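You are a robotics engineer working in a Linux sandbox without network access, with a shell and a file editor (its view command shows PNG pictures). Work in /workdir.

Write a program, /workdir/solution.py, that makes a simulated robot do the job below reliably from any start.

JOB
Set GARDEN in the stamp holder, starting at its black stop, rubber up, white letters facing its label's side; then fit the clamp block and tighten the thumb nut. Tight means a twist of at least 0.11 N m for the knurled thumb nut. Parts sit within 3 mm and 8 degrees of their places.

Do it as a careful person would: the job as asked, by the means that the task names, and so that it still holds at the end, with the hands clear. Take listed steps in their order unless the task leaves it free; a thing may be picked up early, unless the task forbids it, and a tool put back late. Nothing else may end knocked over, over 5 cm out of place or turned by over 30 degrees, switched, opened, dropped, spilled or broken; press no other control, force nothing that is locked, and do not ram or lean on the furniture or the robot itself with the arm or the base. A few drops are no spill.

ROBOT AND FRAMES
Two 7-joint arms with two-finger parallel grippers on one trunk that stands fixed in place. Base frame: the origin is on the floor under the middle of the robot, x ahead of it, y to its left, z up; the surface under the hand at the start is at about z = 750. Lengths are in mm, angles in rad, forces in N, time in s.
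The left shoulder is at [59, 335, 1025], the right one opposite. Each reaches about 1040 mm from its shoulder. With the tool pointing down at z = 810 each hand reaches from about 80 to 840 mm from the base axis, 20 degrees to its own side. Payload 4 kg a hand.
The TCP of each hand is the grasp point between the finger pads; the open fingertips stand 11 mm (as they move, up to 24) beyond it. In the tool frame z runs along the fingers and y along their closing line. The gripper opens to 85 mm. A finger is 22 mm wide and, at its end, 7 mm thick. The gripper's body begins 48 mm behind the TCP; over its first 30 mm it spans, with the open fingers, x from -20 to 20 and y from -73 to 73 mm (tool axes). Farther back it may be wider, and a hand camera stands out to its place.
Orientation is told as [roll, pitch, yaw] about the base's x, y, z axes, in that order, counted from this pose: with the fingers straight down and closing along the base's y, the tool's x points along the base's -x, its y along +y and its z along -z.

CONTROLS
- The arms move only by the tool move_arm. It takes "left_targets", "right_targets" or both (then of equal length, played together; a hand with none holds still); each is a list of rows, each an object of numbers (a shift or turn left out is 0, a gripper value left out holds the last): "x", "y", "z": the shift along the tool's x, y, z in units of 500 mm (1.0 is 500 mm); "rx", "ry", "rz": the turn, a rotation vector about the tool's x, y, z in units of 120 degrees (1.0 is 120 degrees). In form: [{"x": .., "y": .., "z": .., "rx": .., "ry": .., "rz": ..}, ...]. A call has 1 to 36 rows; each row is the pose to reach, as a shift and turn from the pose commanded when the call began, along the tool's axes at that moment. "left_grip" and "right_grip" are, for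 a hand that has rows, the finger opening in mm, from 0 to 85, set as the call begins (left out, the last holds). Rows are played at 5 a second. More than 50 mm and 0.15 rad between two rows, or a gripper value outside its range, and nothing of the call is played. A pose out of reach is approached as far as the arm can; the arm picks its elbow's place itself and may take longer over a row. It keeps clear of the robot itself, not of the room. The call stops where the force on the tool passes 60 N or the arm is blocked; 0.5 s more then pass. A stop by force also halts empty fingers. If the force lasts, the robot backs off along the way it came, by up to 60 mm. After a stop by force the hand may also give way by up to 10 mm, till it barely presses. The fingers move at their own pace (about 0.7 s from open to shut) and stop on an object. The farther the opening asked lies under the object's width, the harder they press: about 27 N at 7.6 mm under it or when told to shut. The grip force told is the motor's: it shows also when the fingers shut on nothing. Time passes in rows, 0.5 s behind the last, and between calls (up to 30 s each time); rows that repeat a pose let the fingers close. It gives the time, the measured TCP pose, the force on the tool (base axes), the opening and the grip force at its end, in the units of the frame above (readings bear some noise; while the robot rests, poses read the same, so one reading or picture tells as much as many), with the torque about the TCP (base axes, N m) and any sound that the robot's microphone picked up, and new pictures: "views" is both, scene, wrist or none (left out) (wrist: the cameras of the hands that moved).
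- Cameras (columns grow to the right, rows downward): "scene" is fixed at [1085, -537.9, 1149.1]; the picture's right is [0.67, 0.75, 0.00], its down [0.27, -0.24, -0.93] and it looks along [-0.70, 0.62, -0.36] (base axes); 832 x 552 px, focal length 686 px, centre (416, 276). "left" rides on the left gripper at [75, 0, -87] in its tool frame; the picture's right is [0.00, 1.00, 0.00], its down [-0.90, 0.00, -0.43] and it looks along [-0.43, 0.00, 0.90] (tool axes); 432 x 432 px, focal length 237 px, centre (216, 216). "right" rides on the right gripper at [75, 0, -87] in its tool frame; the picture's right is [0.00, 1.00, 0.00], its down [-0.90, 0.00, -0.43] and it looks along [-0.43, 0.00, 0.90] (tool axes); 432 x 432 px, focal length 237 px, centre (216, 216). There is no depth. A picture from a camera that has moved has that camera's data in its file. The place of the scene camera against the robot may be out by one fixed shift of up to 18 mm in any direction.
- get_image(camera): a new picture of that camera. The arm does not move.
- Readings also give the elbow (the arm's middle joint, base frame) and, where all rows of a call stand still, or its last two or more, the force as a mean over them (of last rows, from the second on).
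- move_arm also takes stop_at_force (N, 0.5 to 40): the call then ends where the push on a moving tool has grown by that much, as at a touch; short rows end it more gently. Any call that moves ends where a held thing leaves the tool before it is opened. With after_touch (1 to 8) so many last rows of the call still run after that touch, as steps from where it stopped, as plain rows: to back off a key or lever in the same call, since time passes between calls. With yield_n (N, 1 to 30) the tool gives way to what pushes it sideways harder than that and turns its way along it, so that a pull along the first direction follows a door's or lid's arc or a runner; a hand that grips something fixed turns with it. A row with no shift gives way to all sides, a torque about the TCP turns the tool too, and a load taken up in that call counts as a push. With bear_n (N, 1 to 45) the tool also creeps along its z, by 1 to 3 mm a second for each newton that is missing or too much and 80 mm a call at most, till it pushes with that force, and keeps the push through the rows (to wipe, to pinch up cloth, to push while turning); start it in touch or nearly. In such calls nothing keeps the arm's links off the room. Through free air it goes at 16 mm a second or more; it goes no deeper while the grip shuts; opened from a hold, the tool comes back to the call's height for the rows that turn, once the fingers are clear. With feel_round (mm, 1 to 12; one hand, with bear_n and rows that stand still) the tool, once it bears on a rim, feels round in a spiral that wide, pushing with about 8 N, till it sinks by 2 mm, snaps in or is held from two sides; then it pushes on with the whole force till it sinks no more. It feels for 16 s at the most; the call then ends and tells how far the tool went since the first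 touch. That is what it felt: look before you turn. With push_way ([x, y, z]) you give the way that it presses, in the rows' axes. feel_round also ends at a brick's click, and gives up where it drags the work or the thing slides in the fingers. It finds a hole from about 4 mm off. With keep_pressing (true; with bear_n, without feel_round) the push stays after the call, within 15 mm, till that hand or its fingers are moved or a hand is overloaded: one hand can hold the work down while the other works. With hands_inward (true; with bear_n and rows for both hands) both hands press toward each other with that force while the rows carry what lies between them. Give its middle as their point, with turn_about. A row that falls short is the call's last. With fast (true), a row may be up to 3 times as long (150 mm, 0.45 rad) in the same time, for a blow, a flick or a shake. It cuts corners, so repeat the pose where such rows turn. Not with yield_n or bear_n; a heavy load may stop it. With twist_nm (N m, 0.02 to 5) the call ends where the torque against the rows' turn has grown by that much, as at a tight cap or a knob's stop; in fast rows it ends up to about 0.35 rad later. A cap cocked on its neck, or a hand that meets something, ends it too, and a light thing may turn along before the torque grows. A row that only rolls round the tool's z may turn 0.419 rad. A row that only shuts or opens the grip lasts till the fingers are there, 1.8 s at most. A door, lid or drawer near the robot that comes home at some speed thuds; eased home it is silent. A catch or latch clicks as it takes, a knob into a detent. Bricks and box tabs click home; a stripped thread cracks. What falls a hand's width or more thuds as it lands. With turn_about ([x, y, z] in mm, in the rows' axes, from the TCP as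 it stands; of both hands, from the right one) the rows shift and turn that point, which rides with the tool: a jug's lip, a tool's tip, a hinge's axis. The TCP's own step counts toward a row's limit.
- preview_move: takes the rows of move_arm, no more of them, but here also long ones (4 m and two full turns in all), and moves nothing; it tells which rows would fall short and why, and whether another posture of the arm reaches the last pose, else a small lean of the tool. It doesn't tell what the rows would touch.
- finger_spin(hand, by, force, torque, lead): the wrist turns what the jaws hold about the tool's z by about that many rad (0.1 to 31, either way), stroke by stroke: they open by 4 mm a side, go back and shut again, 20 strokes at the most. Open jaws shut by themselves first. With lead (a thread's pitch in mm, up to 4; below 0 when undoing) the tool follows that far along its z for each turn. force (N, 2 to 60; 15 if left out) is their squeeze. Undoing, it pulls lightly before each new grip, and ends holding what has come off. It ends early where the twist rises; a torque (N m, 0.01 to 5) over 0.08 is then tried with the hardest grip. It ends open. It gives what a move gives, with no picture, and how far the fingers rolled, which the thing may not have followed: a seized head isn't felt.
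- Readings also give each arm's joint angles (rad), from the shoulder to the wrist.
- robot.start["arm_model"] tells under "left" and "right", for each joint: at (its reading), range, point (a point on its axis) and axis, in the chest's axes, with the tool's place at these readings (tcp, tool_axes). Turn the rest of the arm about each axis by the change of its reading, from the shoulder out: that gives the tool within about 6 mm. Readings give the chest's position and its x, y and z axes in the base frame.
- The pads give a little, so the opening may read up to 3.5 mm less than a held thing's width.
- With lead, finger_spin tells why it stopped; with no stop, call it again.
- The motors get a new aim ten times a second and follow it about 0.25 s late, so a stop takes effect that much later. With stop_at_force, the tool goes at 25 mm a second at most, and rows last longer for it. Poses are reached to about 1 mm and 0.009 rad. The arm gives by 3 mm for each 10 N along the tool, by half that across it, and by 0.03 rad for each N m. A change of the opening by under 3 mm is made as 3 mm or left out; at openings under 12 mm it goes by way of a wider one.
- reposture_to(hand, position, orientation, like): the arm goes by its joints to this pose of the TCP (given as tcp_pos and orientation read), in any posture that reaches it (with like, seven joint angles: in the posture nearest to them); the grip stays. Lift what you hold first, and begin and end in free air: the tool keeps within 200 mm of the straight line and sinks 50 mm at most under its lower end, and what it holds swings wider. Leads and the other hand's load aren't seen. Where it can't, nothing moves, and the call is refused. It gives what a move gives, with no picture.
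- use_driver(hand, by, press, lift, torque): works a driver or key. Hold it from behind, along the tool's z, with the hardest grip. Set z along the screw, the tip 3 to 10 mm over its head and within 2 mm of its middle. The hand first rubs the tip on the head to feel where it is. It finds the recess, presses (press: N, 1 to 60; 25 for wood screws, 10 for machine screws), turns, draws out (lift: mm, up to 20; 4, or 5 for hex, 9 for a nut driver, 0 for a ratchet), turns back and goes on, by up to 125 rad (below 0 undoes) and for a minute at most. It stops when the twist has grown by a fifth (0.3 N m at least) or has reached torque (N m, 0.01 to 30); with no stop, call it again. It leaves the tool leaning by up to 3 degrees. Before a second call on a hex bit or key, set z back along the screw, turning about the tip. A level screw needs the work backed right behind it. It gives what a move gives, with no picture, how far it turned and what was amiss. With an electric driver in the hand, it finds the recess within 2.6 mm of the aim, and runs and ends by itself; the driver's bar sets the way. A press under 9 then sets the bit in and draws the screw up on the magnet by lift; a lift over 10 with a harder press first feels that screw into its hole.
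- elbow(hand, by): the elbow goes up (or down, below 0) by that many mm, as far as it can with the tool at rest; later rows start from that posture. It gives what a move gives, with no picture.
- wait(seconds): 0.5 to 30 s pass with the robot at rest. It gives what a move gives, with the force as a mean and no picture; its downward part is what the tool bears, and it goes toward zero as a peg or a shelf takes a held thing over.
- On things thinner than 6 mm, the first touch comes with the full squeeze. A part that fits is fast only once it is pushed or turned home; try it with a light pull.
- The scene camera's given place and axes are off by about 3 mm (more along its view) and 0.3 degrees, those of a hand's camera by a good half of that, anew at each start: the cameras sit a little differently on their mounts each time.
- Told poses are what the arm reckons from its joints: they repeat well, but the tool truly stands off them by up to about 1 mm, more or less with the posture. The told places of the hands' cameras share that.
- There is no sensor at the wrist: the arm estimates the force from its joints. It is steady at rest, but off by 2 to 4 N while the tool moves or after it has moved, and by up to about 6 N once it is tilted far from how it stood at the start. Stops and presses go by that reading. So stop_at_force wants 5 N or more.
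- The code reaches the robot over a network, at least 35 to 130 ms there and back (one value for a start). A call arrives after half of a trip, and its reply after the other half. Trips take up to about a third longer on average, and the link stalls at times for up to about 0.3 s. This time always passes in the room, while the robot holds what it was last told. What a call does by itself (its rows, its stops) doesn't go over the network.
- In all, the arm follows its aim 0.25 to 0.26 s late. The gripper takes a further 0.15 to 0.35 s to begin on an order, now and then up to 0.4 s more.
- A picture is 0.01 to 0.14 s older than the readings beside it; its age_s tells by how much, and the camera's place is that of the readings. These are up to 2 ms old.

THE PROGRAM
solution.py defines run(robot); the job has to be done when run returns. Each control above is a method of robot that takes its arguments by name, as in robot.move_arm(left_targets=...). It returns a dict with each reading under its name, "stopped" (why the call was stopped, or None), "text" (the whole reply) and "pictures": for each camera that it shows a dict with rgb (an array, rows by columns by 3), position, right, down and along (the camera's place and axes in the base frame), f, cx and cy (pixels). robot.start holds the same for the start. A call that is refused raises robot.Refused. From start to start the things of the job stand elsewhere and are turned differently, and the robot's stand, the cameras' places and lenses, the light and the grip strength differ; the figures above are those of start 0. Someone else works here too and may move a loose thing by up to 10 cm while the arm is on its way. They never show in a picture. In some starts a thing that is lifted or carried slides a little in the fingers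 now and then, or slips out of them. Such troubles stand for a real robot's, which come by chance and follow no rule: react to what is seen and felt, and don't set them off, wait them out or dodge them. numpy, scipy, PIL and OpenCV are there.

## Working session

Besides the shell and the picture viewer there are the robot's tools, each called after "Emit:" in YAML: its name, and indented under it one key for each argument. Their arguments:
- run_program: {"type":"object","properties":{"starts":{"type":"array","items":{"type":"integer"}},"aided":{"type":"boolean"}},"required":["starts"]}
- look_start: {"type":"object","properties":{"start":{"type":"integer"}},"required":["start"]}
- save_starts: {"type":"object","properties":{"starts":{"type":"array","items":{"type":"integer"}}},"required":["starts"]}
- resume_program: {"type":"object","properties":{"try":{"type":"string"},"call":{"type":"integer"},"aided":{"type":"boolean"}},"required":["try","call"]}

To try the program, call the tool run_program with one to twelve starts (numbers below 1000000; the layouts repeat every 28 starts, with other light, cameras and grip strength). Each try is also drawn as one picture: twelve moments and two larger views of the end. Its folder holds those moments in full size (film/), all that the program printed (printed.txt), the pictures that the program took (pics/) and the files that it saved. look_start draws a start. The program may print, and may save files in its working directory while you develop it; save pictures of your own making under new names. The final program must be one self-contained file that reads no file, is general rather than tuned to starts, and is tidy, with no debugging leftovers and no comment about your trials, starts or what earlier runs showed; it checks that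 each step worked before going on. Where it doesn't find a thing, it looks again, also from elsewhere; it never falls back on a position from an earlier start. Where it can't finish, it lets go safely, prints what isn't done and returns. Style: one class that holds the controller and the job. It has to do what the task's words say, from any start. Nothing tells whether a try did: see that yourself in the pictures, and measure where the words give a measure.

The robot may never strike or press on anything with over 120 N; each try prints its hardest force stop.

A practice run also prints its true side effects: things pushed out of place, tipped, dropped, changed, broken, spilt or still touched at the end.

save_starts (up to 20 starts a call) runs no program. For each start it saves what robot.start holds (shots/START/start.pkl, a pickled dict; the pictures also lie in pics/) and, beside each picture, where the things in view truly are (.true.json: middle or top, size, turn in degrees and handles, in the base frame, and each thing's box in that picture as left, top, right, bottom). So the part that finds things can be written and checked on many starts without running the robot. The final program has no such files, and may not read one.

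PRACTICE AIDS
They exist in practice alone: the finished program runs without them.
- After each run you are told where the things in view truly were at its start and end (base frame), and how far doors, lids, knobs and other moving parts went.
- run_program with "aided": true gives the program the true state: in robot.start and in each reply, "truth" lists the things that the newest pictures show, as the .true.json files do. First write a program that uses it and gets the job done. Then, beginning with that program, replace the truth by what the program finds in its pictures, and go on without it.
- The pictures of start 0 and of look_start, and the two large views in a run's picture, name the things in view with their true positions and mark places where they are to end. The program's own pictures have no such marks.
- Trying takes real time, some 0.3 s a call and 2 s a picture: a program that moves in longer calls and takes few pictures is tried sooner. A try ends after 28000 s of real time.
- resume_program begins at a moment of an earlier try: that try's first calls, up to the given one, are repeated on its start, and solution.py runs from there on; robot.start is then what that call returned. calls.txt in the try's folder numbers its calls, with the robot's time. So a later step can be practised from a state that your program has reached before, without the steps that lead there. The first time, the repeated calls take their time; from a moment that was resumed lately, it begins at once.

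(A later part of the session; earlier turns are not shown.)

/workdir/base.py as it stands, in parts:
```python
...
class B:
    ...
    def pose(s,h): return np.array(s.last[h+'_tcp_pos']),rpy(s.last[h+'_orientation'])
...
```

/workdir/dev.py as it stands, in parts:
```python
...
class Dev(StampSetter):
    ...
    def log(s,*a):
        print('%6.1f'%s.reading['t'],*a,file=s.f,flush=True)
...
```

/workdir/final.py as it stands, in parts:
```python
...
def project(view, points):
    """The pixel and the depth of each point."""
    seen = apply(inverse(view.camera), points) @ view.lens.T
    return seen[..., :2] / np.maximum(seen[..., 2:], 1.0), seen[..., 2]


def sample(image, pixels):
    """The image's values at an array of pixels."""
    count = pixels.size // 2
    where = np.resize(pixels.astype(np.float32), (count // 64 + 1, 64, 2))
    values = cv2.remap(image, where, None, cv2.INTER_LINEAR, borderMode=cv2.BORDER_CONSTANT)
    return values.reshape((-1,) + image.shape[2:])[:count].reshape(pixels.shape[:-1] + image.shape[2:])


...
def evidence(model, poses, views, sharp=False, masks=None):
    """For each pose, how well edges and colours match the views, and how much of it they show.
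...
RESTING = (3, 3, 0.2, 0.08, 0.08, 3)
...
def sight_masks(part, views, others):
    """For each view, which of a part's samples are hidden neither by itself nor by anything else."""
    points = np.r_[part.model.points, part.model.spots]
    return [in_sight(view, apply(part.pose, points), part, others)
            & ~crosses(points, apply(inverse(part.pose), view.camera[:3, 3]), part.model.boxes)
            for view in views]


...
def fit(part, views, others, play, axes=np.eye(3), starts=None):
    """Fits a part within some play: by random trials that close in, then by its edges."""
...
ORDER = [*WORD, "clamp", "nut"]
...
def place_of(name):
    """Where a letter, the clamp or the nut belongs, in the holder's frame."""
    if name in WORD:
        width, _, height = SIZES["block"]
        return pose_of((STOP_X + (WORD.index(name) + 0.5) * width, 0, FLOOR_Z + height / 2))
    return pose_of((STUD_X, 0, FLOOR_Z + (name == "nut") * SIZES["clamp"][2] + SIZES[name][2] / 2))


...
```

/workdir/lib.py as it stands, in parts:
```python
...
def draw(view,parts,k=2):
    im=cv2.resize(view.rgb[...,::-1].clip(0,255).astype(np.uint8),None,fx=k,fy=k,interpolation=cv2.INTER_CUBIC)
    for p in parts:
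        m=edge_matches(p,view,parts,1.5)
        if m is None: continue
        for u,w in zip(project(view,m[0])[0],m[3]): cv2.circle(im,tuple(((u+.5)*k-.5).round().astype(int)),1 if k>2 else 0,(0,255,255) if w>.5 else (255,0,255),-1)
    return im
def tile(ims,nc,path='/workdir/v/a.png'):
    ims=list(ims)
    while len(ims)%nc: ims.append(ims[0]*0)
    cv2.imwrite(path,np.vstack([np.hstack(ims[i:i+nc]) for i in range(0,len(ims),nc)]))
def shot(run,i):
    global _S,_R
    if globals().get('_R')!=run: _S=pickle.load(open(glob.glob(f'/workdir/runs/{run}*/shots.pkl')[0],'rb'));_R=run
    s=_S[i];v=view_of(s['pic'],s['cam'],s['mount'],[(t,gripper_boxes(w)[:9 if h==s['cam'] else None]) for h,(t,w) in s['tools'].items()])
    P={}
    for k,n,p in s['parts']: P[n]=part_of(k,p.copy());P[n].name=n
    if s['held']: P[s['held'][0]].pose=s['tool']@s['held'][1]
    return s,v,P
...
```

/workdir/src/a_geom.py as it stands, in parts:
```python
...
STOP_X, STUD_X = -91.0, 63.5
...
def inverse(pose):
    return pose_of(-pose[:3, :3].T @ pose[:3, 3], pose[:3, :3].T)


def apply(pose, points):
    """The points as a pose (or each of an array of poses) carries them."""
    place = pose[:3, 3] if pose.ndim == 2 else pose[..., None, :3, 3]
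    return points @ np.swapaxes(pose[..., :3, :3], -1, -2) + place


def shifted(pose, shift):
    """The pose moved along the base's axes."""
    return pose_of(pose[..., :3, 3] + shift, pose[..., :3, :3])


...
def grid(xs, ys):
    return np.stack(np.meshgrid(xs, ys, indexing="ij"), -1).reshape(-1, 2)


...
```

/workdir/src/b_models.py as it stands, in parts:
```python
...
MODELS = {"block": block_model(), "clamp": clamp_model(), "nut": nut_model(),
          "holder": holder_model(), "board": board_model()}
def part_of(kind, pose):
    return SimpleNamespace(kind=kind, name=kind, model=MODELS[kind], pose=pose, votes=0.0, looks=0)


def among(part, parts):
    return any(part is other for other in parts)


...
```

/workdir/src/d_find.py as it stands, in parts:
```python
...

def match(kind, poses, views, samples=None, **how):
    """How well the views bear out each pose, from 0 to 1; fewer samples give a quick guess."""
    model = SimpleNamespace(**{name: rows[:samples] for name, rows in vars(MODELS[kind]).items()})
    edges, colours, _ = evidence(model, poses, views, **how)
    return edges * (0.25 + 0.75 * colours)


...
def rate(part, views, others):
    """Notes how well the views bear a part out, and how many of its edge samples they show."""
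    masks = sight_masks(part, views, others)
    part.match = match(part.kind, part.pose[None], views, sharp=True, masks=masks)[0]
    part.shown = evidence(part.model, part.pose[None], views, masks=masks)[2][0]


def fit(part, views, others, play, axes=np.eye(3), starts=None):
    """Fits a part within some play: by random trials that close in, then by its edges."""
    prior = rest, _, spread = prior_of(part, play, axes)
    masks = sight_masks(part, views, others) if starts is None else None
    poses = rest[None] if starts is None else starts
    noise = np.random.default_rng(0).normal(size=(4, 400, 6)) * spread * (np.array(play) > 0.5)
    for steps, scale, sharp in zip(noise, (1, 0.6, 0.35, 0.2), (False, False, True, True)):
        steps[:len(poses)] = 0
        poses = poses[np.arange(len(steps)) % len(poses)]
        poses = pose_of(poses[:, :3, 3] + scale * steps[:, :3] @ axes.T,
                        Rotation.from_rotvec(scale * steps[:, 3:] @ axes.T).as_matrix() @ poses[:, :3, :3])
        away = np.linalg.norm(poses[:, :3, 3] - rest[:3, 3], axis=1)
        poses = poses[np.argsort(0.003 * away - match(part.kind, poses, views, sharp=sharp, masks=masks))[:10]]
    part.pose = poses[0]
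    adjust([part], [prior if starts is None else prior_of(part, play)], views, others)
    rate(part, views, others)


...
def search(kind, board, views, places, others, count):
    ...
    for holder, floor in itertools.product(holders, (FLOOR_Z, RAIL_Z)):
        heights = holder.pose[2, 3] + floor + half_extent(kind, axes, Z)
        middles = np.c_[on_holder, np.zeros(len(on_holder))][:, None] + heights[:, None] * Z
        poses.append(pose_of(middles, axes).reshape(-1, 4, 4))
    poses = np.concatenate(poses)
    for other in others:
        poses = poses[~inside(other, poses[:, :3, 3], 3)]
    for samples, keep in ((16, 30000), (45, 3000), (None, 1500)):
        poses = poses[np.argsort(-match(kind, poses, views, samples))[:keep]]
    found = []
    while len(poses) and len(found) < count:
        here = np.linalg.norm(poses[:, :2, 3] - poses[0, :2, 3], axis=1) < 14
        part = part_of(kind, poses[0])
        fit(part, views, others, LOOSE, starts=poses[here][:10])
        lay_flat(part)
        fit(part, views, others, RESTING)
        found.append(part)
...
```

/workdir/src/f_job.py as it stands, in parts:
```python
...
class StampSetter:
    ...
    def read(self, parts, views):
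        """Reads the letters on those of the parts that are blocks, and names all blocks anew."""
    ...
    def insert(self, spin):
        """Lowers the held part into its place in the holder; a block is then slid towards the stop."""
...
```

```bash
cd /workdir; cat dev.py build.sh lib.py; ls runs | tail; ls runs/015*; tail -30 runs/015*/log.txt; tail -12 runs/015*/calls.txt | cut -c1-220
```

```text
# ---- development wrapper
import pickle, time, traceback, os
np.set_printoptions(precision=2, suppress=True, linewidth=200)
_KIND={'letter':'block','clamp':'clamp','knurled':'nut','stamp':'holder'}
class Dev(StampSetter):
    def __init__(s, robot):
        if 'arm_model' not in robot.start or not robot.start.get('pictures') or 'scene' not in robot.start['pictures']:
            st=pickle.load(open('/workdir/shots/%d/start.pkl'%RESUME_START,'rb'))
            robot.start['arm_model']=st['arm_model'];robot.start['pictures']=st['pictures']
        s.f=open('log.txt','w');s.shots=[];s.truth={};s.events=[]
        super().__init__(robot)
    def log(s,*a):
        print('%6.1f'%s.reading['t'],*a,file=s.f,flush=True)
    def ev(s,t): s.events.append(t)
    def err(s,p):
        t=s.truth.get(p.name)
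        return '' if t is None else 'TRUTH d=%s yaw %.1f/%s tilt %s'%((p.pose[:3,3]-t['centre']).round(1),np.degrees(np.arctan2(p.pose[1,0],p.pose[0,0])),t['yaw'],t['tilt'])
    def play(s,hand,poses,grip=None,**o):
        r=super().play(hand,poses,grip,**o);R=s.reading
        e=untwist(inverse(poses[-1])@s.tool(hand))
        snd=[l for l in R['text'].split('\n') if 'sound' in l or 'hear' in l]
        if not r or 'stop_at_force' in o or grip==0 or snd:
            s.log('   play',hand[0],len(poses),'ok' if r else 'SHORT','err',e[:3].round(1),e[3:].round(3).tolist(),'F',R[hand+'_wrist_force'],'w',R[hand+'_width'],(R['stopped'] or '')[:110],'' if r or R['stopped'] else R[hand+'_joint angles'],*snd)
        return r
    def picture(s,hand):
        v=super().picture(hand)
        for t in s.reading.get('truth',[]):
            n=t['name'].split();k=_KIND.get(n[0])
            if k: s.truth[n[1].upper() if k=='block' else k]=t
        s.shots.append(dict(cam=hand,pic=s.reading['pictures'][hand],tool=s.tool(hand),width=s.width(hand),mount=s.mounts[hand].copy(),t=s.reading['t'],truth=dict(s.truth),
            parts=[(p.kind,p.name,p.pose.copy()) for p in s.parts],board=s.board.pose,held=s.held and (s.held.part.name,s.held.pose.copy()),tools={h:(s.tool(h),s.width(h)) for h in HANDS}))
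        return v
    def locate(s,views):
        t=time.process_time();super().locate(views)
        s.log('locate %.0fs shots..%d'%(time.process_time()-t,len(s.shots)-1),[untwist(m).round(3).tolist() for m in s.mounts.values()])
        for p in s.parts: s.log('    ',p.name,p.pose[:3,3].round(1),'up',p.pose[2,:3].round(2),'m%.2f n%.0f c%.2f'%(p.match,p.shown,credit(p,s.board.pose)),'sure %.1f %.1f'%(p.sure_letter,p.sure_turn) if p.kind=='block' else '',s.err(p))
    def refit(s,p,*v):
        b=p.pose;r=super().refit(p,*v);d=untwist(inverse(b)@p.pose)
        s.log('  refit',p.name,'shot',len(s.shots)-1,'m%.2f n%.0f'%(p.match,p.shown),'moved',d[:3].round(1),'%.3f'%d[5],s.err(p));return r
    def sight_in(s):
        b=s.held.pose.copy()
        try: super().sight_in()
        finally:
            if s.held and hasattr(s.held,'seen'):
                p=s.held.part;s.log('  inhand',p.name,'m%.2f n%.0f'%(p.match,p.shown),'shift',(s.held.seen-b)[:3,3].round(2),'rot',untwist(s.held.seen@inverse(b))[3:].round(3).tolist(),'w',s.width(s.held.hand))
    def take(s,p,m):
        ln=lambda t:round(np.degrees(np.arccos(np.clip(-t[2,2],-1,1))))
        e=getattr(m,'end',m.start)
        s.log('TAKE',p.name,m.hand,'lean',ln(m.start@m.grasp),ln(e@m.grasp),'w',m.width,'to',e[:3,3].round(),'last',getattr(m,'last',''),'cost %.1f'%getattr(m,'cost',0));s.ev(p.name[:2]+m.hand[0]);super().take(p,m)
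    def inspect(s,b):
        s.log('INSPECT',b.name,'%.1f %.1f'%(b.sure_letter,b.sure_turn));s.ev('?'+b.name);super().inspect(b);s.log('   ->',b.name,'%.1f %.1f'%(b.sure_letter,b.sure_turn))
    def spin(s,hand,a,t):
        r=super().spin(hand,a,t)
        s.log('  spin',' | '.join(l[:200] for l in s.reading['text'].split('\n') if not l.startswith((HANDS[hand=='left'],'chest',hand+'_elb',hand+'_joint'))));return r
    def recover(s):
        import sys
        s.log('TROUBLE',sys.exc_info()[1]);s.ev('!');super().recover()
RESUME_START=0
def run(robot):
    d=Dev(robot)
    try: d.work()
    except Exception: print(traceback.format_exc()[-900:])
    finally:
        print(' '.join(d.events));pickle.dump(d.shots,open('shots.pkl','wb'))
#!/bin/bash
cd /workdir; cat src/[a-f]_*.py > final.py; if [ "$1" = final ]; then cp final.py solution.py; else cat final.py dev.py $1 > solution.py; fi; python3 -c "import solution" && wc -l final.py
import pickle,glob,time,sys
for f in ('a_geom','b_models','c_vision','d_find','e_plan'): exec(compile(open(f'/workdir/src/{f}.py').read(),f,'exec'))
np.set_printoptions(precision=2,suppress=True,linewidth=170)
def load(path,idx=None):
    S=pickle.load(open(path if isinstance(path,str) else f'/workdir/data/{path}.pkl','rb'))
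    if idx is not None: S=[S[i] for i in idx]
    V=[view_of(s['pic'],s['cam'],np.eye(4),[(s['tool'],gripper_boxes(s['width'])[:9])]) for s in S]
    return S,V
KIND={'letter':'block','clamp':'clamp','knurled':'nut','stamp':'holder','green':'board'}
def true_parts(truth):
    out={}
    for n,t in truth.items():
        k=KIND.get(n.split()[0])
        if k and ('board' not in n or 'craft' in n) and (k!='board' or 'board' in n):
            p=part_of(k,pose_of(t['centre'],turn(Z,np.radians(t['yaw']))));p.tilt=t['tilt'];p.name=n.split()[1].upper() if k=='block' else k;p.true=p.pose.copy();out[p.name]=p
    return out
def draw(view,parts,k=2):
    im=cv2.resize(view.rgb[...,::-1].clip(0,255).astype(np.uint8),None,fx=k,fy=k,interpolation=cv2.INTER_CUBIC)
    for p in parts:
        m=edge_matches(p,view,parts,1.5)
        if m is None: continue
        for u,w in zip(project(view,m[0])[0],m[3]): cv2.circle(im,tuple(((u+.5)*k-.5).round().astype(int)),1 if k>2 else 0,(0,255,255) if w>.5 else (255,0,255),-1)
    return im
def tile(ims,nc,path='/workdir/v/a.png'):
    ims=list(ims)
    while len(ims)%nc: ims.append(ims[0]*0)
    cv2.imwrite(path,np.vstack([np.hstack(ims[i:i+nc]) for i in range(0,len(ims),nc)]))
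def shot(run,i):
    global _S,_R
    if globals().get('_R')!=run: _S=pickle.load(open(glob.glob(f'/workdir/runs/{run}*/shots.pkl')[0],'rb'));_R=run
    s=_S[i];v=view_of(s['pic'],s['cam'],s['mount'],[(t,gripper_boxes(w)[:9 if h==s['cam'] else None]) for h,(t,w) in s['tools'].items()])
    P={}
    for k,n,p in s['parts']: P[n]=part_of(k,p.copy());P[n].name=n
    if s['held']: P[s['held'][0]].pose=s['tool']@s['held'][1]
    return s,v,P
def crop(v,parts,pt,r=70,k=4,mask=True):
    im=draw(v,parts,k)
    if mask:
        c,_=cv2.findContours(cv2.resize(np.uint8(v.free),None,fx=k,fy=k,interpolation=cv2.INTER_NEAREST),cv2.RETR_LIST,cv2.CHAIN_APPROX_SIMPLE);cv2.drawContours(im,c,-1,(255,128,0),1)
    u=project(v,pt)[0].clip(r,432-r).astype(int)
    return im[(u[1]-r)*k:(u[1]+r)*k,(u[0]-r)*k:(u[0]+r)*k]
009_start26
009_start27
009_start6
009_start7
010_start0
011_start0
012_start0
013_start0
014_start6
015_start6
calls.txt
film
film.png
log.txt
pics
printed.txt
shots.pkl
solution.py
 445.5      O [ 588.8 -261.5  775.5] up [0. 0. 1.] m0.64 n162 c0.56 sure 8.2 5.3 TRUTH d=[-1.2 -1.5  0.5] yaw -86.6/-86.0 tilt 0
 445.5      S [589.  144.3 775.1] up [0. 0. 1.] m0.63 n161 c0.54 sure 12.6 5.8 TRUTH d=[-1.  -0.7  0.1] yaw -86.1/-86.0 tilt 0
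 445.5      T [ 654.1 -330.9  775.2] up [ 0. -0.  1.] m0.61 n190 c0.53 sure 12.6 7.6 TRUTH d=[-0.9 -0.9  0.2] yaw -83.3/-83.0 tilt 0
 445.5      D [649.  -64.8 789.5] up [ 0. -0.  1.] m0.68 n123 c0.45 sure 9.3 12.1 TRUTH d=[-1.  -1.8  0.5] yaw -90.3/-90.0 tilt 0
 445.5      G [649.3  -4.6 789.3] up [ 0. -0.  1.] m0.72 n78 c0.44 sure 8.2 8.7 TRUTH d=[-0.7 -1.6  0.3] yaw -89.7/-90.0 tilt 0
 445.5      N [ 648.9 -103.1  789.5] up [-0.  0.  1.] m0.71 n83 c0.43 sure 14.3 6.4 TRUTH d=[-1.1 -0.1  0.5] yaw -91.0/-90.0 tilt 0
 445.5      E [648.5 -84.3 789.4] up [ 0. -0.  1.] m0.69 n76 c0.42 sure 13.9 13.2 TRUTH d=[-0.5 -1.3  0.4] yaw -89.6/-90.0 tilt 0
 445.5      R [648.7 -45.2 789.4] up [0. 0. 1.] m0.63 n109 c0.41 sure 13.5 10.1 TRUTH d=[-0.3 -2.2  0.4] yaw -90.0/-90.0 tilt 0
 445.5      A [649.2 -23.3 789.3] up [ 0. -0.  1.] m0.60 n83 c0.37 sure 14.2 10.4 TRUTH d=[-0.8 -0.3  0.3] yaw -91.0/-90.0 tilt 0
 445.5      clamp [ 648.7 -146.7  781.6] up [ 0. -0.  1.] m0.41 n113 c0.27  TRUTH d=[-0.3 -0.7  0.6] yaw -89.7/90.0 tilt 0
 445.5      nut [ 649.6 -148.6  800. ] up [ 0. -0.  1.] m0.54 n181 c0.38  TRUTH d=[-0.4 -1.6 -1. ] yaw -95.4/134.0 tilt 0
 445.5 TAKE holder left lean 25 25 w 44.0 to [649. -84. 779.] last  cost 0.0
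 469.1   refit holder shot 69 m0.23 n87 moved [0. 0. 0.] 0.000 TRUTH d=[-1.  -1.1 -0.2] yaw -90.0/-90.0 tilt 0
 469.1 TROUBLE the holder is not where it was
 529.0 locate 11s shots..79 [[1.278, -1.197, 2.313, -0.003, -0.001, 0.001], [-0.011, 0.78, -3.818, 0.0, -0.0, -0.004]]
 529.0      holder [649.2 -84.2 778.8] up [ 0. -0.  1.] m0.56 n384 c0.53  TRUTH d=[-0.8 -1.2 -0.2] yaw -90.0/-90.0 tilt 0
 529.0      S [589.2 144.2 775.1] up [0. 0. 1.] m0.67 n168 c0.58 sure 13.0 6.3 TRUTH d=[-0.8 -0.8  0.1] yaw -87.2/-86.0 tilt 0
 529.0      O [ 589.1 -261.6  775.5] up [0. 0. 1.] m0.62 n251 c0.57 sure 7.7 6.6 TRUTH d=[-0.9 -1.6  0.5] yaw -85.3/-86.0 tilt 0
 529.0      T [ 654.6 -331.3  775.2] up [ 0.01 -0.    1.  ] m0.59 n182 c0.52 sure 13.8 11.0 TRUTH d=[-0.4 -1.3  0.2] yaw -82.6/-83.0 tilt 0
 529.0      E [648.7 -84.2 789.4] up [ 0. -0.  1.] m0.58 n158 c0.40 sure 14.2 14.7 TRUTH d=[-0.3 -1.2  0.4] yaw -89.5/-90.0 tilt 0
 529.0      N [ 648.9 -103.9  789.4] up [-0.  0.  1.] m0.57 n124 c0.38 sure 15.4 6.5 TRUTH d=[-1.1 -0.9  0.4] yaw -87.8/-90.0 tilt 0
 529.0      G [649.   -3.8 789.3] up [-0. -0.  1.] m0.60 n75 c0.36 sure 7.7 7.7 TRUTH d=[-1.  -0.8  0.3] yaw -90.4/-90.0 tilt 0
 529.0      D [649.1 -63.5 789.5] up [0. 0. 1.] m0.55 n104 c0.35 sure 9.5 14.4 TRUTH d=[-0.9 -0.5  0.5] yaw -92.4/-90.0 tilt 0
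 529.0      R [648.6 -43.  789.4] up [0. 0. 1.] m0.49 n90 c0.31 sure 14.9 11.4 TRUTH d=[-0.4 -0.   0.4] yaw -90.6/-90.0 tilt 0
 529.0      A [649.1 -22.6 789.3] up [0. 0. 1.] m0.52 n56 c0.29 sure 15.5 9.0 TRUTH d=[-0.9  0.4  0.3] yaw -90.5/-90.0 tilt 0
 529.0      clamp [ 648.8 -147.6  781.6] up [0. 0. 1.] m0.36 n149 c0.25  TRUTH d=[-0.2 -1.6  0.6] yaw -89.6/90.0 tilt 0
 529.0      nut [ 649.3 -148.   800.3] up [-0. -0.  1.] m0.57 n190 c0.40  TRUTH d=[-0.7 -1.  -0.7] yaw -90.2/134.0 tilt 0
 529.0 TAKE holder left lean 25 25 w 44.0 to [649. -84. 779.] last  cost 0.0
 552.3   refit holder shot 80 m0.22 n87 moved [0. 0. 0.] 0.000 TRUTH d=[-0.8 -1.2 -0.2] yaw -90.0/-90.0 tilt 0
 552.3 TROUBLE the holder is not where it was
238 518.5 s move_arm
239 522.9 s move_arm
240 523.7 s move_arm
241 528.2 s move_arm
242 529.0 s move_arm
243 542.9 s move_arm
244 545.8 s move_arm
245 550.8 s move_arm
246 552.3 s move_arm
247 553.6 s move_arm
248 554.4 s move_arm
249 558.6 s move_arm
```

View /workdir/runs/015_start6/film.png

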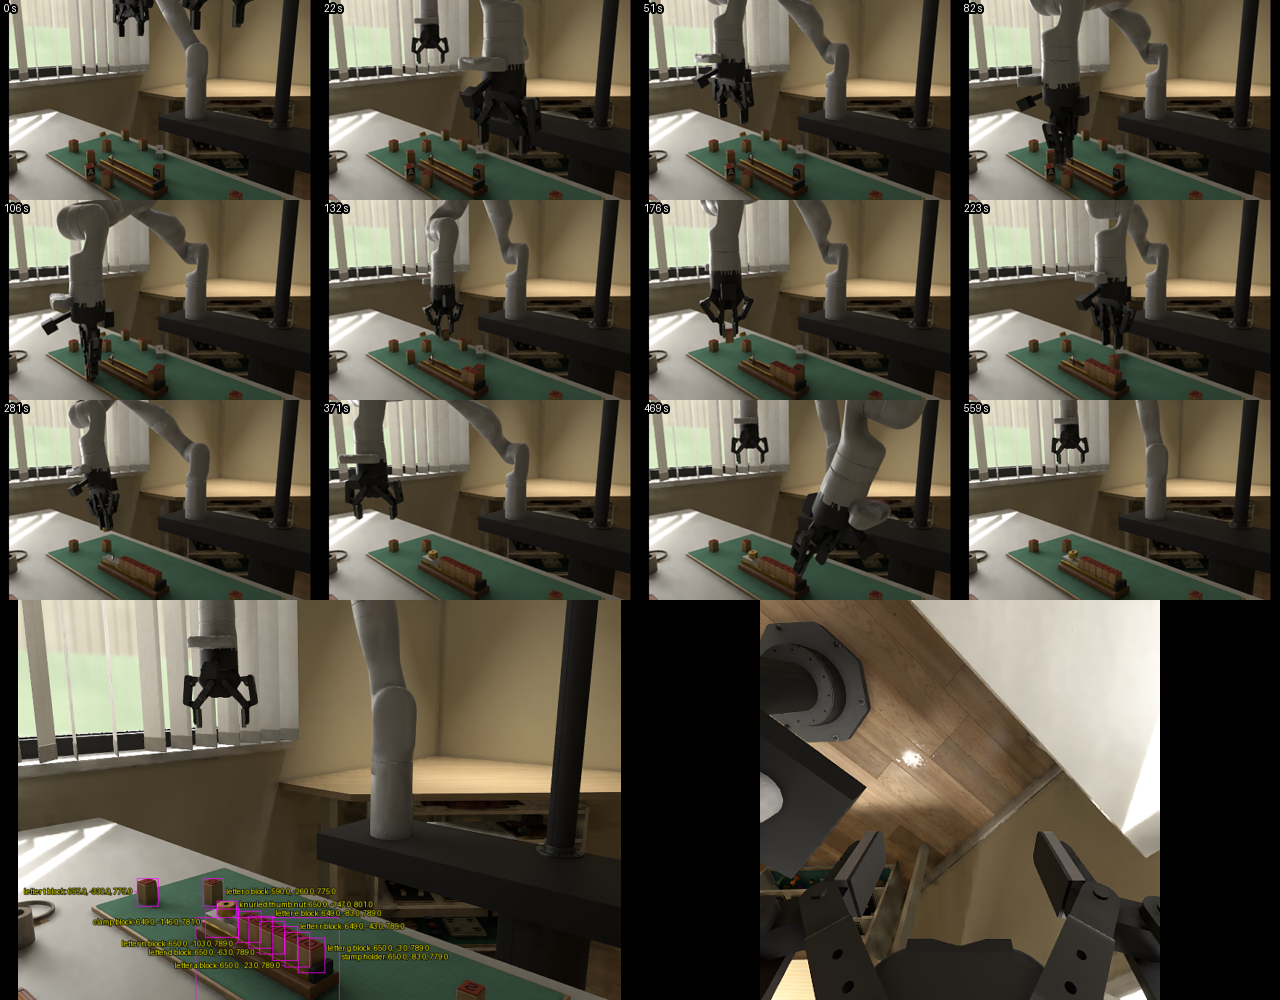

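```bash
cd /workdir; grep -n "TAKE nut" -A32 runs/015*/log.txt | cut -c1-260 | head -50; awk '$2>280 && $2<325' runs/015*/calls.txt; cat p4.py
```

```text
109: 264.3 TAKE nut right lean 27 0 w 21.5 to [ 649. -148.  796.] last True cost 0.4
110- 271.4   refit nut shot 39 m0.64 n46 moved [ 0.4  0.6 -0.3] -0.000 TRUTH d=[-0.6 -1.1  0.3] yaw 1.6/-2.0 tilt 26
111- 275.2    play r 16 ok err [ 0.1 -0.2 -0.5] [0.002, -0.003, 0.003] F [-0.1, -0.5, -0.5] w 33.5  
112- 276.6    play r 1 ok err [0.  0.1 0.1] [0.0, 0.0, 0.0] F [-0.2, -0.4, -0.4] w 22.0  
113- 285.0   refit holder shot 40 m0.60 n66 moved [0.8 0.1 0. ] -0.001 TRUTH d=[-0.9 -1.9 -0.1] yaw -90.0/-90.0 tilt 0
114- 285.0   inhand nut m0.73 n31 shift [-0.96 -0.16  0.13] rot [-0.001, 0.007, 0.0] w 22.0
115- 286.7    play r 5 ok err [-0.1  0.1  0.6] [0.004, 0.003, -0.0] F [-1.2, 2.6, -0.3] w 22.0  
116- 287.4   refit holder shot 41 m0.55 n49 moved [ 0.   0.1 -0. ] -0.001 TRUTH d=[-0.8 -1.9 -0.2] yaw -90.1/-90.0 tilt 0
117- 287.4   inhand nut m0.66 n31 shift [-0.27  0.01  0.25] rot [-0.0, 0.015, 0.0] w 22.0
118- 288.7    play r 3 ok err [-0.4  0.1 -0.9] [-0.003, 0.003, -0.001] F [0.8, 0.2, 2.2] w 22.0  
119- 315.3   spin t: 315.3 | right_tcp_pos: [649.7, -147.2, 823.2] | right_orientation: [-0.002, 0.0, 0.85] | right_wrist_force: [-0.3, -0.1, 1.3] | right_mean force: [0.16, -0.05, 1.32] | right_ft_torque: [-0.01, -0.09, 0.09] | right_width: 32.8 | right_grip_
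120- 317.9   refit holder shot 42 m0.59 n43 moved [-2.5 -0.2 -0. ] 0.005 TRUTH d=[-1.   0.6 -0.2] yaw -89.8/-90.0 tilt 0
121- 317.9   refit nut shot 42 m0.61 n47 moved [ 0.3  0.3 -2. ] -0.000 TRUTH d=[-0.4  0.8 -1.3] yaw -89.8/134.0 tilt 0
122- 317.9 TAKE holder left lean 25 25 w 44.0 to [649. -82. 779.] last  cost 0.0
123- 329.9   refit holder shot 43 m0.24 n82 moved [0. 0. 0.] 0.000 TRUTH d=[-1.   0.6 -0.2] yaw -89.8/-90.0 tilt 0
124- 329.9 TROUBLE the holder is not where it was
125- 383.4 locate 16s shots..55 [[1.278, -1.197, 2.313, -0.003, -0.001, 0.001], [-0.011, 0.78, -3.818, 0.0, -0.0, -0.004]]
126- 383.4      holder [649.1 -84.1 778.9] up [ 0. -0.  1.] m0.55 n310 c0.51  TRUTH d=[-0.9 -1.1 -0.1] yaw -90.0/-90.0 tilt 0
127- 383.4      T [ 653.9 -330.9  775.2] up [ 0. -0.  1.] m0.65 n147 c0.56 sure 7.5 6.7 TRUTH d=[-1.1 -0.9  0.2] yaw -82.3/-83.0 tilt 0
128- 383.4      S [589.1 144.1 775.1] up [0. 0. 1.] m0.63 n137 c0.53 sure 7.0 6.9 TRUTH d=[-0.9 -0.9  0.1] yaw -84.2/-86.0 tilt 0
129- 383.4      O [ 589.1 -261.5  775.5] up [0. 0. 1.] m0.62 n156 c0.53 sure 3.8 5.6 TRUTH d=[-0.9 -1.5  0.5] yaw -84.4/-86.0 tilt 0
130- 383.4      N [ 649.  -103.7  789.4] up [-0.  0.  1.] m0.63 n78 c0.38 sure 9.7 6.1 TRUTH d=[-1.  -0.7  0.4] yaw -89.6/-90.0 tilt 0
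131- 383.4      D [649.2 -63.7 789.4] up [0. 0. 1.] m0.58 n106 c0.38 sure 5.6 8.6 TRUTH d=[-0.8 -0.7  0.4] yaw -87.5/-90.0 tilt 0
132- 383.4      E [648.5 -84.5 789.4] up [0. 0. 1.] m0.58 n81 c0.35 sure 9.6 10.8 TRUTH d=[-0.5 -1.5  0.4] yaw -89.5/-90.0 tilt 0
133- 383.4      G [649.   -3.8 789.3] up [ 0. -0.  1.] m0.55 n76 c0.33 sure 3.8 3.6 TRUTH d=[-1.  -0.8  0.3] yaw -91.2/-90.0 tilt 0
134- 383.4      R [648.6 -43.3 789.4] up [0. 0. 1.] m0.49 n92 c0.31 sure 7.7 5.4 TRUTH d=[-0.4 -0.3  0.4] yaw -91.2/-90.0 tilt 0
135- 383.4      A [648.9 -23.8 789.3] up [0. 0. 1.] m0.40 n72 c0.24 sure 8.6 5.3 TRUTH d=[-1.1 -0.8  0.3] yaw -90.3/-90.0 tilt 0
136- 383.4      clamp [ 648.9 -147.6  781.5] up [ 0. -0.  1.] m0.40 n89 c0.25  TRUTH d=[-0.1 -1.6  0.5] yaw -89.6/90.0 tilt 0
137- 383.4      nut [ 647.8 -148.7  799.9] up [ 0. -0.  1.] m0.66 n83 c0.41  TRUTH d=[-2.2 -1.7 -1.1] yaw -94.2/134.0 tilt 0
138- 383.4 TAKE holder left lean 25 25 w 44.0 to [649. -84. 779.] last  cost 0.0
139- 406.9   refit holder shot 56 m0.22 n92 moved [0. 0. 0.] 0.000 TRUTH d=[-0.9 -1.1 -0.1] yaw -90.0/-90.0 tilt 0
140- 406.9 TROUBLE the holder is not where it was
141- 445.5 locate 16s shots..68 [[1.278, -1.197, 2.313, -0.003, -0.001, 0.001], [-0.011, 0.78, -3.818, 0.0, -0.0, -0.004]]
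142 281.4 s move_arm
143 284.2 s move_arm
144 285.0 s move_arm
145 286.7 s move_arm
146 287.4 s move_arm
147 288.7 s move_arm
148 315.3 s finger_spin
149 316.1 s move_arm
150 317.1 s move_arm
151 317.9 s move_arm
152 320.9 s move_arm
153 323.7 s move_arm
from lib import *
import collections,os
R=collections.defaultdict(list)
for st in (1,6,7,13,15,16,21,23):
    S,V=load(st);T=true_parts(S[-1]['truth'])
    M,B,F=pickle.load(open(f'data/found{st}.pk','rb'))
    for v in V: v.camera=v.camera@M[v.hand]
    P=[]
    for k,p,n in F:
        q=part_of(k,p);q.name=n
        if n in T and np.linalg.norm((T[n].true-p)[:3,3])<3 and not T[n].tilt: lay_flat(q);P.append(q)
    adjust(P,[prior_of(p,(3,3,.05,.05,.05,3)) for p in P],V,(),(2.5,2,1.5,1.5),M)
    for p in P:
        for v in V:
            d=project(v,p.pose[:3,3])[1]
            m=edge_matches(p,v,P,2.5)
            if m is None or d>215: continue
            pts,ac,off,w=m;loc=apply(inverse(p.pose),pts);e=apply(inverse(p.pose),v.camera[:3,3])
            for q,l,a,o,ww in zip(pts,loc,ac,off,w):
                if ww<.5: continue
                J=[(project(v,q+p.pose[:3,k]*.1)[0]-project(v,q)[0])@a*10 for k in range(3)]
                l=l.round(1)+0.
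                if p.kind=='block':
                    if abs(abs(l[0])-abs(l[1]))<.1: R['block vert'].append((o,J[0]*np.sign(l[0])+J[1]*np.sign(l[1]),0))
                    else:
                        k=int(abs(l[1])>abs(l[0]));R['block z%s %s'%(l[2],'near' if (e[k]-l[k])*l[k]>0 else 'far')].append((o,J[k]*np.sign(l[k]),J[2]))
                if p.kind=='holder':
                    if abs(J[0])>2*abs(J[1]) and abs(l[0])>90 and abs(l[1])not in(22,14.5,10.5): R['holder x%s z%s'%(l[0],l[2])].append((o,J[0],J[2]))
                    elif abs(l[0]-63.5)<3.1 and abs(l[1])<3.1 and abs(J[0])>abs(J[1]): R['stud %s'%('top' if l[2]==20 else 'side')].append((o,J[0],0))
                    elif abs(l[0])<90 and abs(l[1])>5: R['holder y%s z%s'%(abs(l[1]),l[2])].append((o,J[1]*np.sign(l[1]),J[2]))
for k in sorted(R):
    a=np.array(R[k])
    if len(a)<25: continue
    w=np.ones(len(a))
    for _ in range(10):
        x=np.linalg.solve((a[:,1:].T*w)@a[:,1:]+.1*np.eye(2),(a[:,1:].T*w)@a[:,0]);r=a[:,0]-a[:,1:]@x;w=1/(1+(r/.4)**2)
    print(k,len(a),'out/up',x,'mad %.2f'%np.median(abs(r)))
```

```bash
cd /workdir; export OMP_NUM_THREADS=1
sed -i 's/^FLOOR_Z, RAIL_Z, STOP_Z, STUD_Z = .*/FLOOR_Z, RAIL_Z, STOP_Z, STUD_Z = -6.0, 2.3, 10.2, 20.0/; s/^STOP_X, STUD_X = .*/STOP_X, STUD_X = -90.5, 63.5/; s/^CHANNEL, RAIL, RUBBER = .*/CHANNEL, RAIL, RUBBER = 21.0, 4.0, 2.5/' src/a_geom.py
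python3 p4.py
cat > p5.py <<'E'
from lib import *
import re
run=sys.argv[1];rng=np.random.default_rng(1)
L=open(glob.glob(f'runs/{run}*/log.txt')[0]).read()
for n,i in re.findall(r'refit (\w+) shot (\d+)',L):
    s,v,P=shot(run,int(i));p=P[n];parts=list(P.values());b=p.pose.copy();out=[]
    if n!='holder' and np.abs(apply(inverse(P['holder'].pose),b[:3,3])[:2]/(100,22)).max()<1: continue
    for k in range(7):
        a=rng.uniform(0,6.3);d=rng.uniform(9,40)*np.r_[np.cos(a),np.sin(a),0]
        if k in(1,2): d=b[:3,0]*(12,-20)[k-1]
        p.pose=shifted(b,d*(k>0));fit(p,[v],parts,RESTING)
        e,c,sh=evidence(p.model,p.pose[None],[v],sharp=True,masks=sight_masks(p,[v],parts))
        if k==0 or np.linalg.norm((p.pose-b)[:3,3])>4: out.append((e[0],c[0],sh[0]))
    o=np.array(out);w=o[1:][(o[1:,0]*(.6+.4*o[1:,1])).argmax()]
    print(n[:2],i,'true %.2f %.2f n%.0f'%tuple(o[0]),'wrong %.2f %.2f n%.0f'%tuple(w))
E
python3 p5.py 015 | column -c 170
```

```text
block vert 4147 out/up [-0.1  0. ] mad 0.67
block z-16.5 near 1879 out/up [-0.17  0.75] mad 0.68
block z14.0 near 1588 out/up [-0.16  0.33] mad 0.63
block z16.5 far 2499 out/up [-0.12 -0.11] mad 0.71
holder x-100.0 z-19.0 50 out/up [-0.    0.97] mad 0.33
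holder x-100.0 z-6.4 60 out/up [0.23 0.12] mad 0.39
holder x-100.0 z-6.5 41 out/up [0.12 0.27] mad 0.23
holder x-90.5 z10.2 220 out/up [0.15 0.26] mad 0.46
holder x-98.2 z10.2 216 out/up [0.34 0.16] mad 0.28
holder x100.0 z-19.0 67 out/up [-0.58 -1.3 ] mad 0.40
holder x100.0 z-6.4 148 out/up [-0.1   0.34] mad 0.50
holder x100.0 z-6.5 111 out/up [-0.02  0.34] mad 0.56
holder y10.5 z2.3 1343 out/up [0.02 0.3 ] mad 0.42
holder y14.5 z2.3 1331 out/up [-0.03  0.44] mad 0.52
holder y22.0 z-19.0 377 out/up [-0.24  1.02] mad 0.43
holder y22.0 z-6.4 582 out/up [-0.03  0.  ] mad 0.51
holder y22.0 z-6.5 390 out/up [ 0.05 -0.15] mad 0.57
stud side 70 out/up [0.04 0.  ] mad 0.71
stud top 66 out/up [0.27 0.  ] mad 0.96bash: column: command not found
Exception ignored on flushing sys.stdout:
BrokenPipeError: [Errno 32] Broken pipe
```

```bash
cd /workdir; export OMP_NUM_THREADS=1; python3 p5.py 015 | paste - - -
```

```text
G 10 true 0.72 0.91 n39 wrong 0.26 0.64 n39	ho 11 true 0.68 0.96 n72 wrong 0.67 0.96 n70	ho 12 true 0.64 0.95 n60 wrong 0.66 0.96 n62
ho 13 true 0.53 0.96 n76 wrong 0.50 0.96 n74	A 14 true 0.68 0.91 n39 wrong 0.35 0.52 n39	ho 15 true 0.70 0.56 n91 wrong 0.55 0.56 n84
ho 16 true 0.70 0.63 n67 wrong 0.32 0.40 n63	ho 17 true 0.76 0.47 n106 wrong 0.55 0.51 n94	R 18 true 0.67 0.91 n39 wrong 0.28 0.48 n39
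ho 19 true 0.67 0.96 n84 wrong 0.66 0.93 n78	ho 20 true 0.59 0.95 n73 wrong 0.39 0.91 n72	ho 21 true 0.58 0.97 n96 wrong 0.46 0.92 n102
D 22 true 0.67 0.91 n39 wrong 0.44 0.08 n20	ho 23 true 0.68 0.95 n79 wrong 0.33 0.82 n88	ho 24 true 0.64 0.95 n69 wrong 0.41 0.95 n76
ho 25 true 0.67 0.95 n99 wrong 0.42 0.96 n98	E 26 true 0.67 0.91 n39 wrong 0.40 0.01 n39	ho 27 true 0.65 0.94 n81 wrong 0.35 0.88 n87
ho 28 true 0.65 0.92 n61 wrong 0.26 0.84 n52	ho 29 true 0.66 0.94 n97 wrong 0.30 0.79 n86	N 30 true 0.69 0.81 n39 wrong 0.31 0.45 n34
N 31 true 0.67 0.90 n39 wrong 0.27 0.62 n39	ho 32 true 0.61 0.93 n73 wrong 0.28 0.70 n57	ho 33 true 0.64 0.91 n52 wrong 0.45 0.91 n56
ho 34 true 0.62 0.96 n85 wrong 0.35 0.93 n79	cl 35 true 0.61 0.71 n54 wrong 0.16 0.65 n54	ho 36 true 0.61 0.93 n48 wrong 0.62 0.90 n50
ho 37 true 0.61 0.88 n43 wrong 0.62 0.87 n42	ho 38 true 0.51 0.87 n68 wrong 0.45 0.89 n64	nu 39 true 0.70 0.89 n46 wrong 0.12 0.43 n46
ho 40 true 0.63 0.93 n65 wrong 0.61 0.91 n57	ho 41 true 0.60 0.90 n49 wrong 0.57 0.91 n56	ho 42 true 0.66 0.89 n43 wrong 0.35 0.82 n53
ho 43 true 0.61 0.17 n80 wrong 0.51 0.01 n63	ho 56 true 0.56 0.16 n90 wrong 0.57 0.15 n93	ho 69 true 0.42 0.15 n87 wrong 0.45 0.01 n64
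ho 80 true 0.57 0.15 n85 wrong 0.55 0.15 n93		
```

```bash
cd /workdir; export OMP_NUM_THREADS=1
python3 - <<'E'
import re
def sub(f,a,b,n=1):
    s=open(f).read(); assert a in s,(f,a); open(f,'w').write(s.replace(a,b) if n==0 else s.replace(a,b,n))
sub('src/b_models.py','''def among(part, parts):''','''def joined(part, riders):
    """A copy of a part whose model takes in others that sit squarely on it."""
    pieces = []
    for piece in (part, *riders):
        seat, model = inverse(part.pose) @ piece.pose, vars(piece.model)
        pieces.append({**model, "boxes": np.sort(apply(seat, model["boxes"]), axis=1),
                       **{name: apply(seat, model[name]) for name in ("points", "spots")},
                       **{name: model[name] @ seat[:3, :3].T for name in ("tangents", "normals", "facing")}})
    whole = part_of(part.kind, part.pose)
    whole.model = SimpleNamespace(**{name: np.concatenate([piece[name] for piece in pieces]) for name in pieces[0]})
    return whole


def among(part, parts):''')
sub('src/d_find.py','''def match(kind, poses, views, samples=None, **how):
    """How well the views bear out each pose, from 0 to 1; fewer samples give a quick guess."""
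    model = SimpleNamespace(**{name: rows[:samples] for name, rows in vars(MODELS[kind]).items()})''','''def match(model, poses, views, samples=None, **how):
    """How well the views bear out each pose, from 0 to 1; fewer samples give a quick guess."""
    model = SimpleNamespace(**{name: rows[:samples] for name, rows in vars(model).items()})''')
sub('src/d_find.py','''    masks = sight_masks(part, views, others)
    part.match = match(part.kind, part.pose[None], views, sharp=True, masks=masks)[0]
    part.shown = evidence(part.model, part.pose[None], views, masks=masks)[2][0]
''','''    edges, colours, shown = evidence(part.model, part.pose[None], views, True, sight_masks(part, views, others))
    part.edges, part.colours, part.shown = edges[0], colours[0], shown[0]
    part.match = part.edges * (0.25 + 0.75 * part.colours)
''')
sub('src/d_find.py','match(part.kind, poses, views, sharp=sharp','match(part.model, poses, views, sharp=sharp')
sub('src/d_find.py','-match(kind, poses, views, samples)','-match(MODELS[kind], poses, views, samples)')
E
cat > p5.py <<'E'
from lib import *
import re
run=sys.argv[1];rng=np.random.default_rng(1)
L=open(glob.glob(f'runs/{run}*/log.txt')[0]).read()
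for n,i in re.findall(r'refit (holder) shot (\d+)',L):
    s,v,P=shot(run,int(i));h=P[n];out=[];R=[]
    for k in ORDER:
        if k in P and not(s['held'] and s['held'][0]==k) and np.linalg.norm((h.pose@place_of(k)-P[k].pose)[:3,3])<4 and k!='nut': P[k].pose=h.pose@place_of(k);R.append(P[k])
    p=joined(h,R);parts=[q for q in P.values() if not among(q,[h,*R])];b=p.pose.copy();xs=[]
    for k in range(10):
        a=rng.uniform(0,6.3);d=rng.uniform(9,40)*np.r_[np.cos(a),np.sin(a),0]
        if k<6: d=b[:3,0]*(0,2.5,-2.5,12,-20,20)[k]
        p.pose=shifted(b,d);fit(p,[v],parts,RESTING)
        if k<3: xs.append((p.pose[:3,3]-s['truth']['holder']['centre'])@b[:3,0])
        if k==0 or (k>2 and np.linalg.norm((p.pose-b)[:3,3])>4): out.append((p.edges,p.colours,p.shown))
    o=np.array(out);w=o[1:][(o[1:,0]*(.6+.4*o[1:,1])).argmax()]
    print(len(R),i,'true %.2f %.2f n%.0f'%tuple(o[0]),'wrong %.2f %.2f'%tuple(w[:2]),np.round(xs,1))
E
python3 p5.py 015 | paste - -
```

```text
0 11 true 0.68 0.96 n72 wrong 0.67 0.96 [ 1.   3.5 -1.5]	0 12 true 0.64 0.95 n60 wrong 0.66 0.96 [ 1.   3.5 -1.5]
1 13 true 0.68 0.97 n115 wrong 0.48 0.82 [1.3 1.4 1.2]	1 15 true 0.53 0.64 n120 wrong 0.50 0.59 [1.1 1.2 1. ]
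1 16 true 0.57 0.74 n94 wrong 0.44 0.60 [1.1 1.2 1.1]	2 17 true 0.67 0.62 n149 wrong 0.47 0.49 [1.8 2.  1.7]
2 19 true 0.67 0.96 n96 wrong 0.51 0.87 [2.3 2.4 1.5]	2 20 true 0.67 0.96 n95 wrong 0.68 0.96 [0.8 2.5 0.7]
3 21 true 0.70 0.98 n165 wrong 0.56 0.83 [1.5 1.5 1.4]	3 23 true 0.69 0.97 n101 wrong 0.53 0.86 [1.9 2.  1.8]
3 24 true 0.66 0.96 n94 wrong 0.46 0.87 [1.7 1.8 1.6]	4 25 true 0.70 0.98 n183 wrong 0.52 0.83 [1.9 2.  1.7]
4 27 true 0.67 0.97 n124 wrong 0.50 0.85 [1.6 1.7 1.6]	4 28 true 0.69 0.95 n81 wrong 0.42 0.88 [1.6 1.6 1.5]
5 29 true 0.69 0.97 n188 wrong 0.51 0.81 [1.6 1.7 1.5]	5 32 true 0.67 0.97 n118 wrong 0.52 0.89 [1.7 1.8 1.6]
5 33 true 0.69 0.95 n76 wrong 0.40 0.92 [1.7 1.8 1.7]	6 34 true 0.68 0.98 n175 wrong 0.52 0.84 [1.2 1.3 1.1]
6 36 true 0.68 0.97 n113 wrong 0.70 0.92 [0.4 2.1 0.2]	6 37 true 0.69 0.96 n102 wrong 0.72 0.92 [2.1 2.1 0.2]
7 38 true 0.68 0.95 n163 wrong 0.35 0.87 [2.1 2.1 2. ]	7 40 true 0.67 0.97 n157 wrong 0.58 0.83 [2.  2.1 1.9]
7 41 true 0.52 0.96 n140 wrong 0.44 0.76 [0.5 0.6 0.4]	7 42 true 0.64 0.76 n86 wrong 0.31 0.60 [1.1 1.1 1. ]
7 43 true 0.59 0.66 n175 wrong 0.54 0.66 [2.8 3.1 2.5]	7 56 true 0.61 0.66 n182 wrong 0.53 0.53 [1.5 1.6 1.3]
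7 69 true 0.58 0.62 n179 wrong 0.50 0.53 [2.3 3.2 2.6]	7 80 true 0.61 0.63 n176 wrong 0.52 0.53 [2.6 2.9 0.9]
```

```bash
cd /workdir; export OMP_NUM_THREADS=1
python3 - <<'E'
from lib import *
ims=[]
for i in (11,20,36,38,41,43):
    s,v,P=shot('015',i);ims.append(cv2.resize(draw(v,list(P.values()),2),(600,600),interpolation=cv2.INTER_AREA))
tile(ims,3)
E
```

```text
(no output)
```

View /workdir/v/a.png

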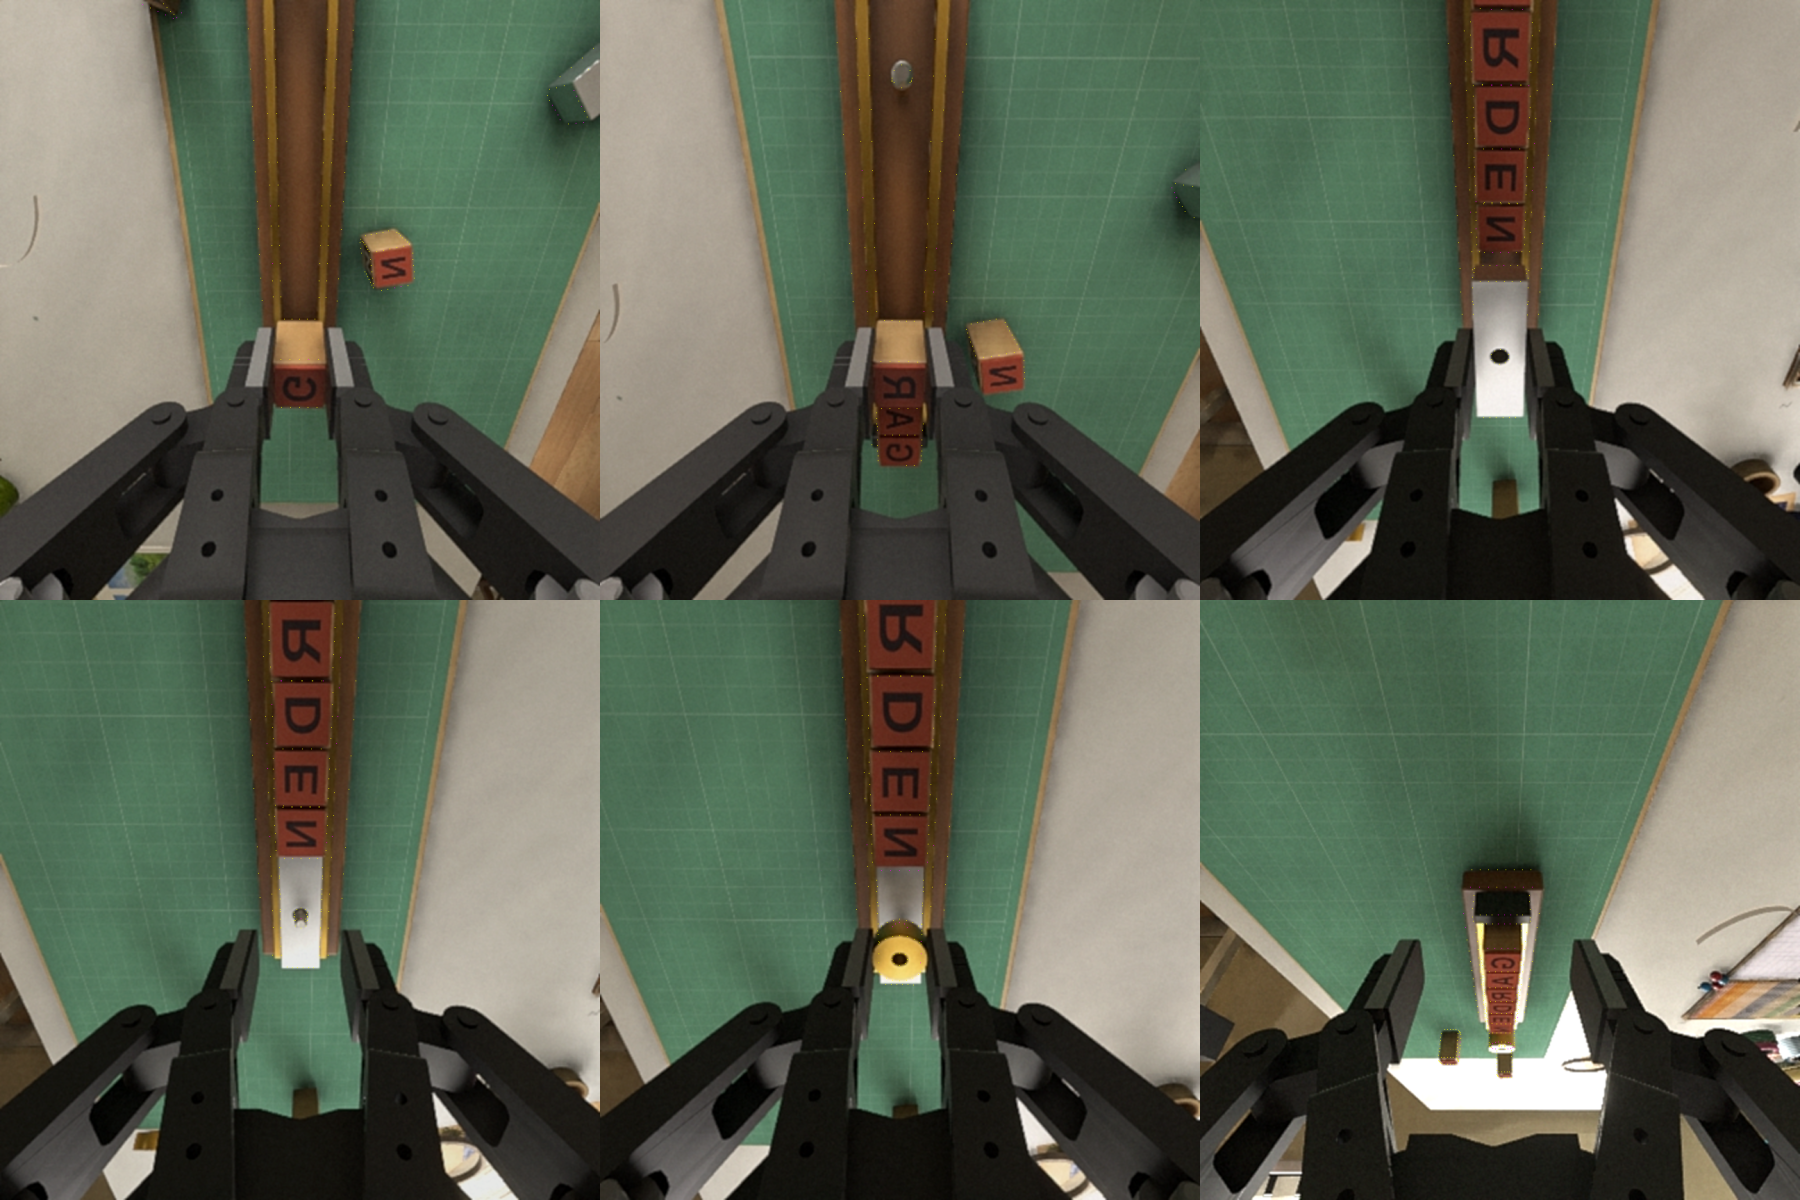

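```bash
cd /workdir; export OMP_NUM_THREADS=1
python3 - <<'E'
from lib import *
ims=[]
for i,z in ((38,27),(36,27),(34,27),(38,20),(38,11)):
    s,v,P=shot('015',i);h=P['holder']
    g=grid(np.arange(-16,16,.2),np.arange(-100,105,.2)).reshape(160,-1,2)[...,::-1]
    im=sample(v.rgb,project(v,apply(h.pose,np.insert(g,2,z,2)))[0])[...,::-1].clip(0,255).astype(np.uint8).copy()
    im=cv2.convertScaleAbs(im,alpha=1.5 if z>25 else 1)
    for x in list(STOP_X+20*np.arange(7))+[31.5,63.5,95.5]:
        u=int((x+100)*5);im[:20,u]=im[-20:,u]=(0,255,255)
    for y in(-10,10): im[int((y+16)*5),::8]=(0,255,255)
    ims.append(im)
tile(ims,1)
E
```

```text
(no output)
```

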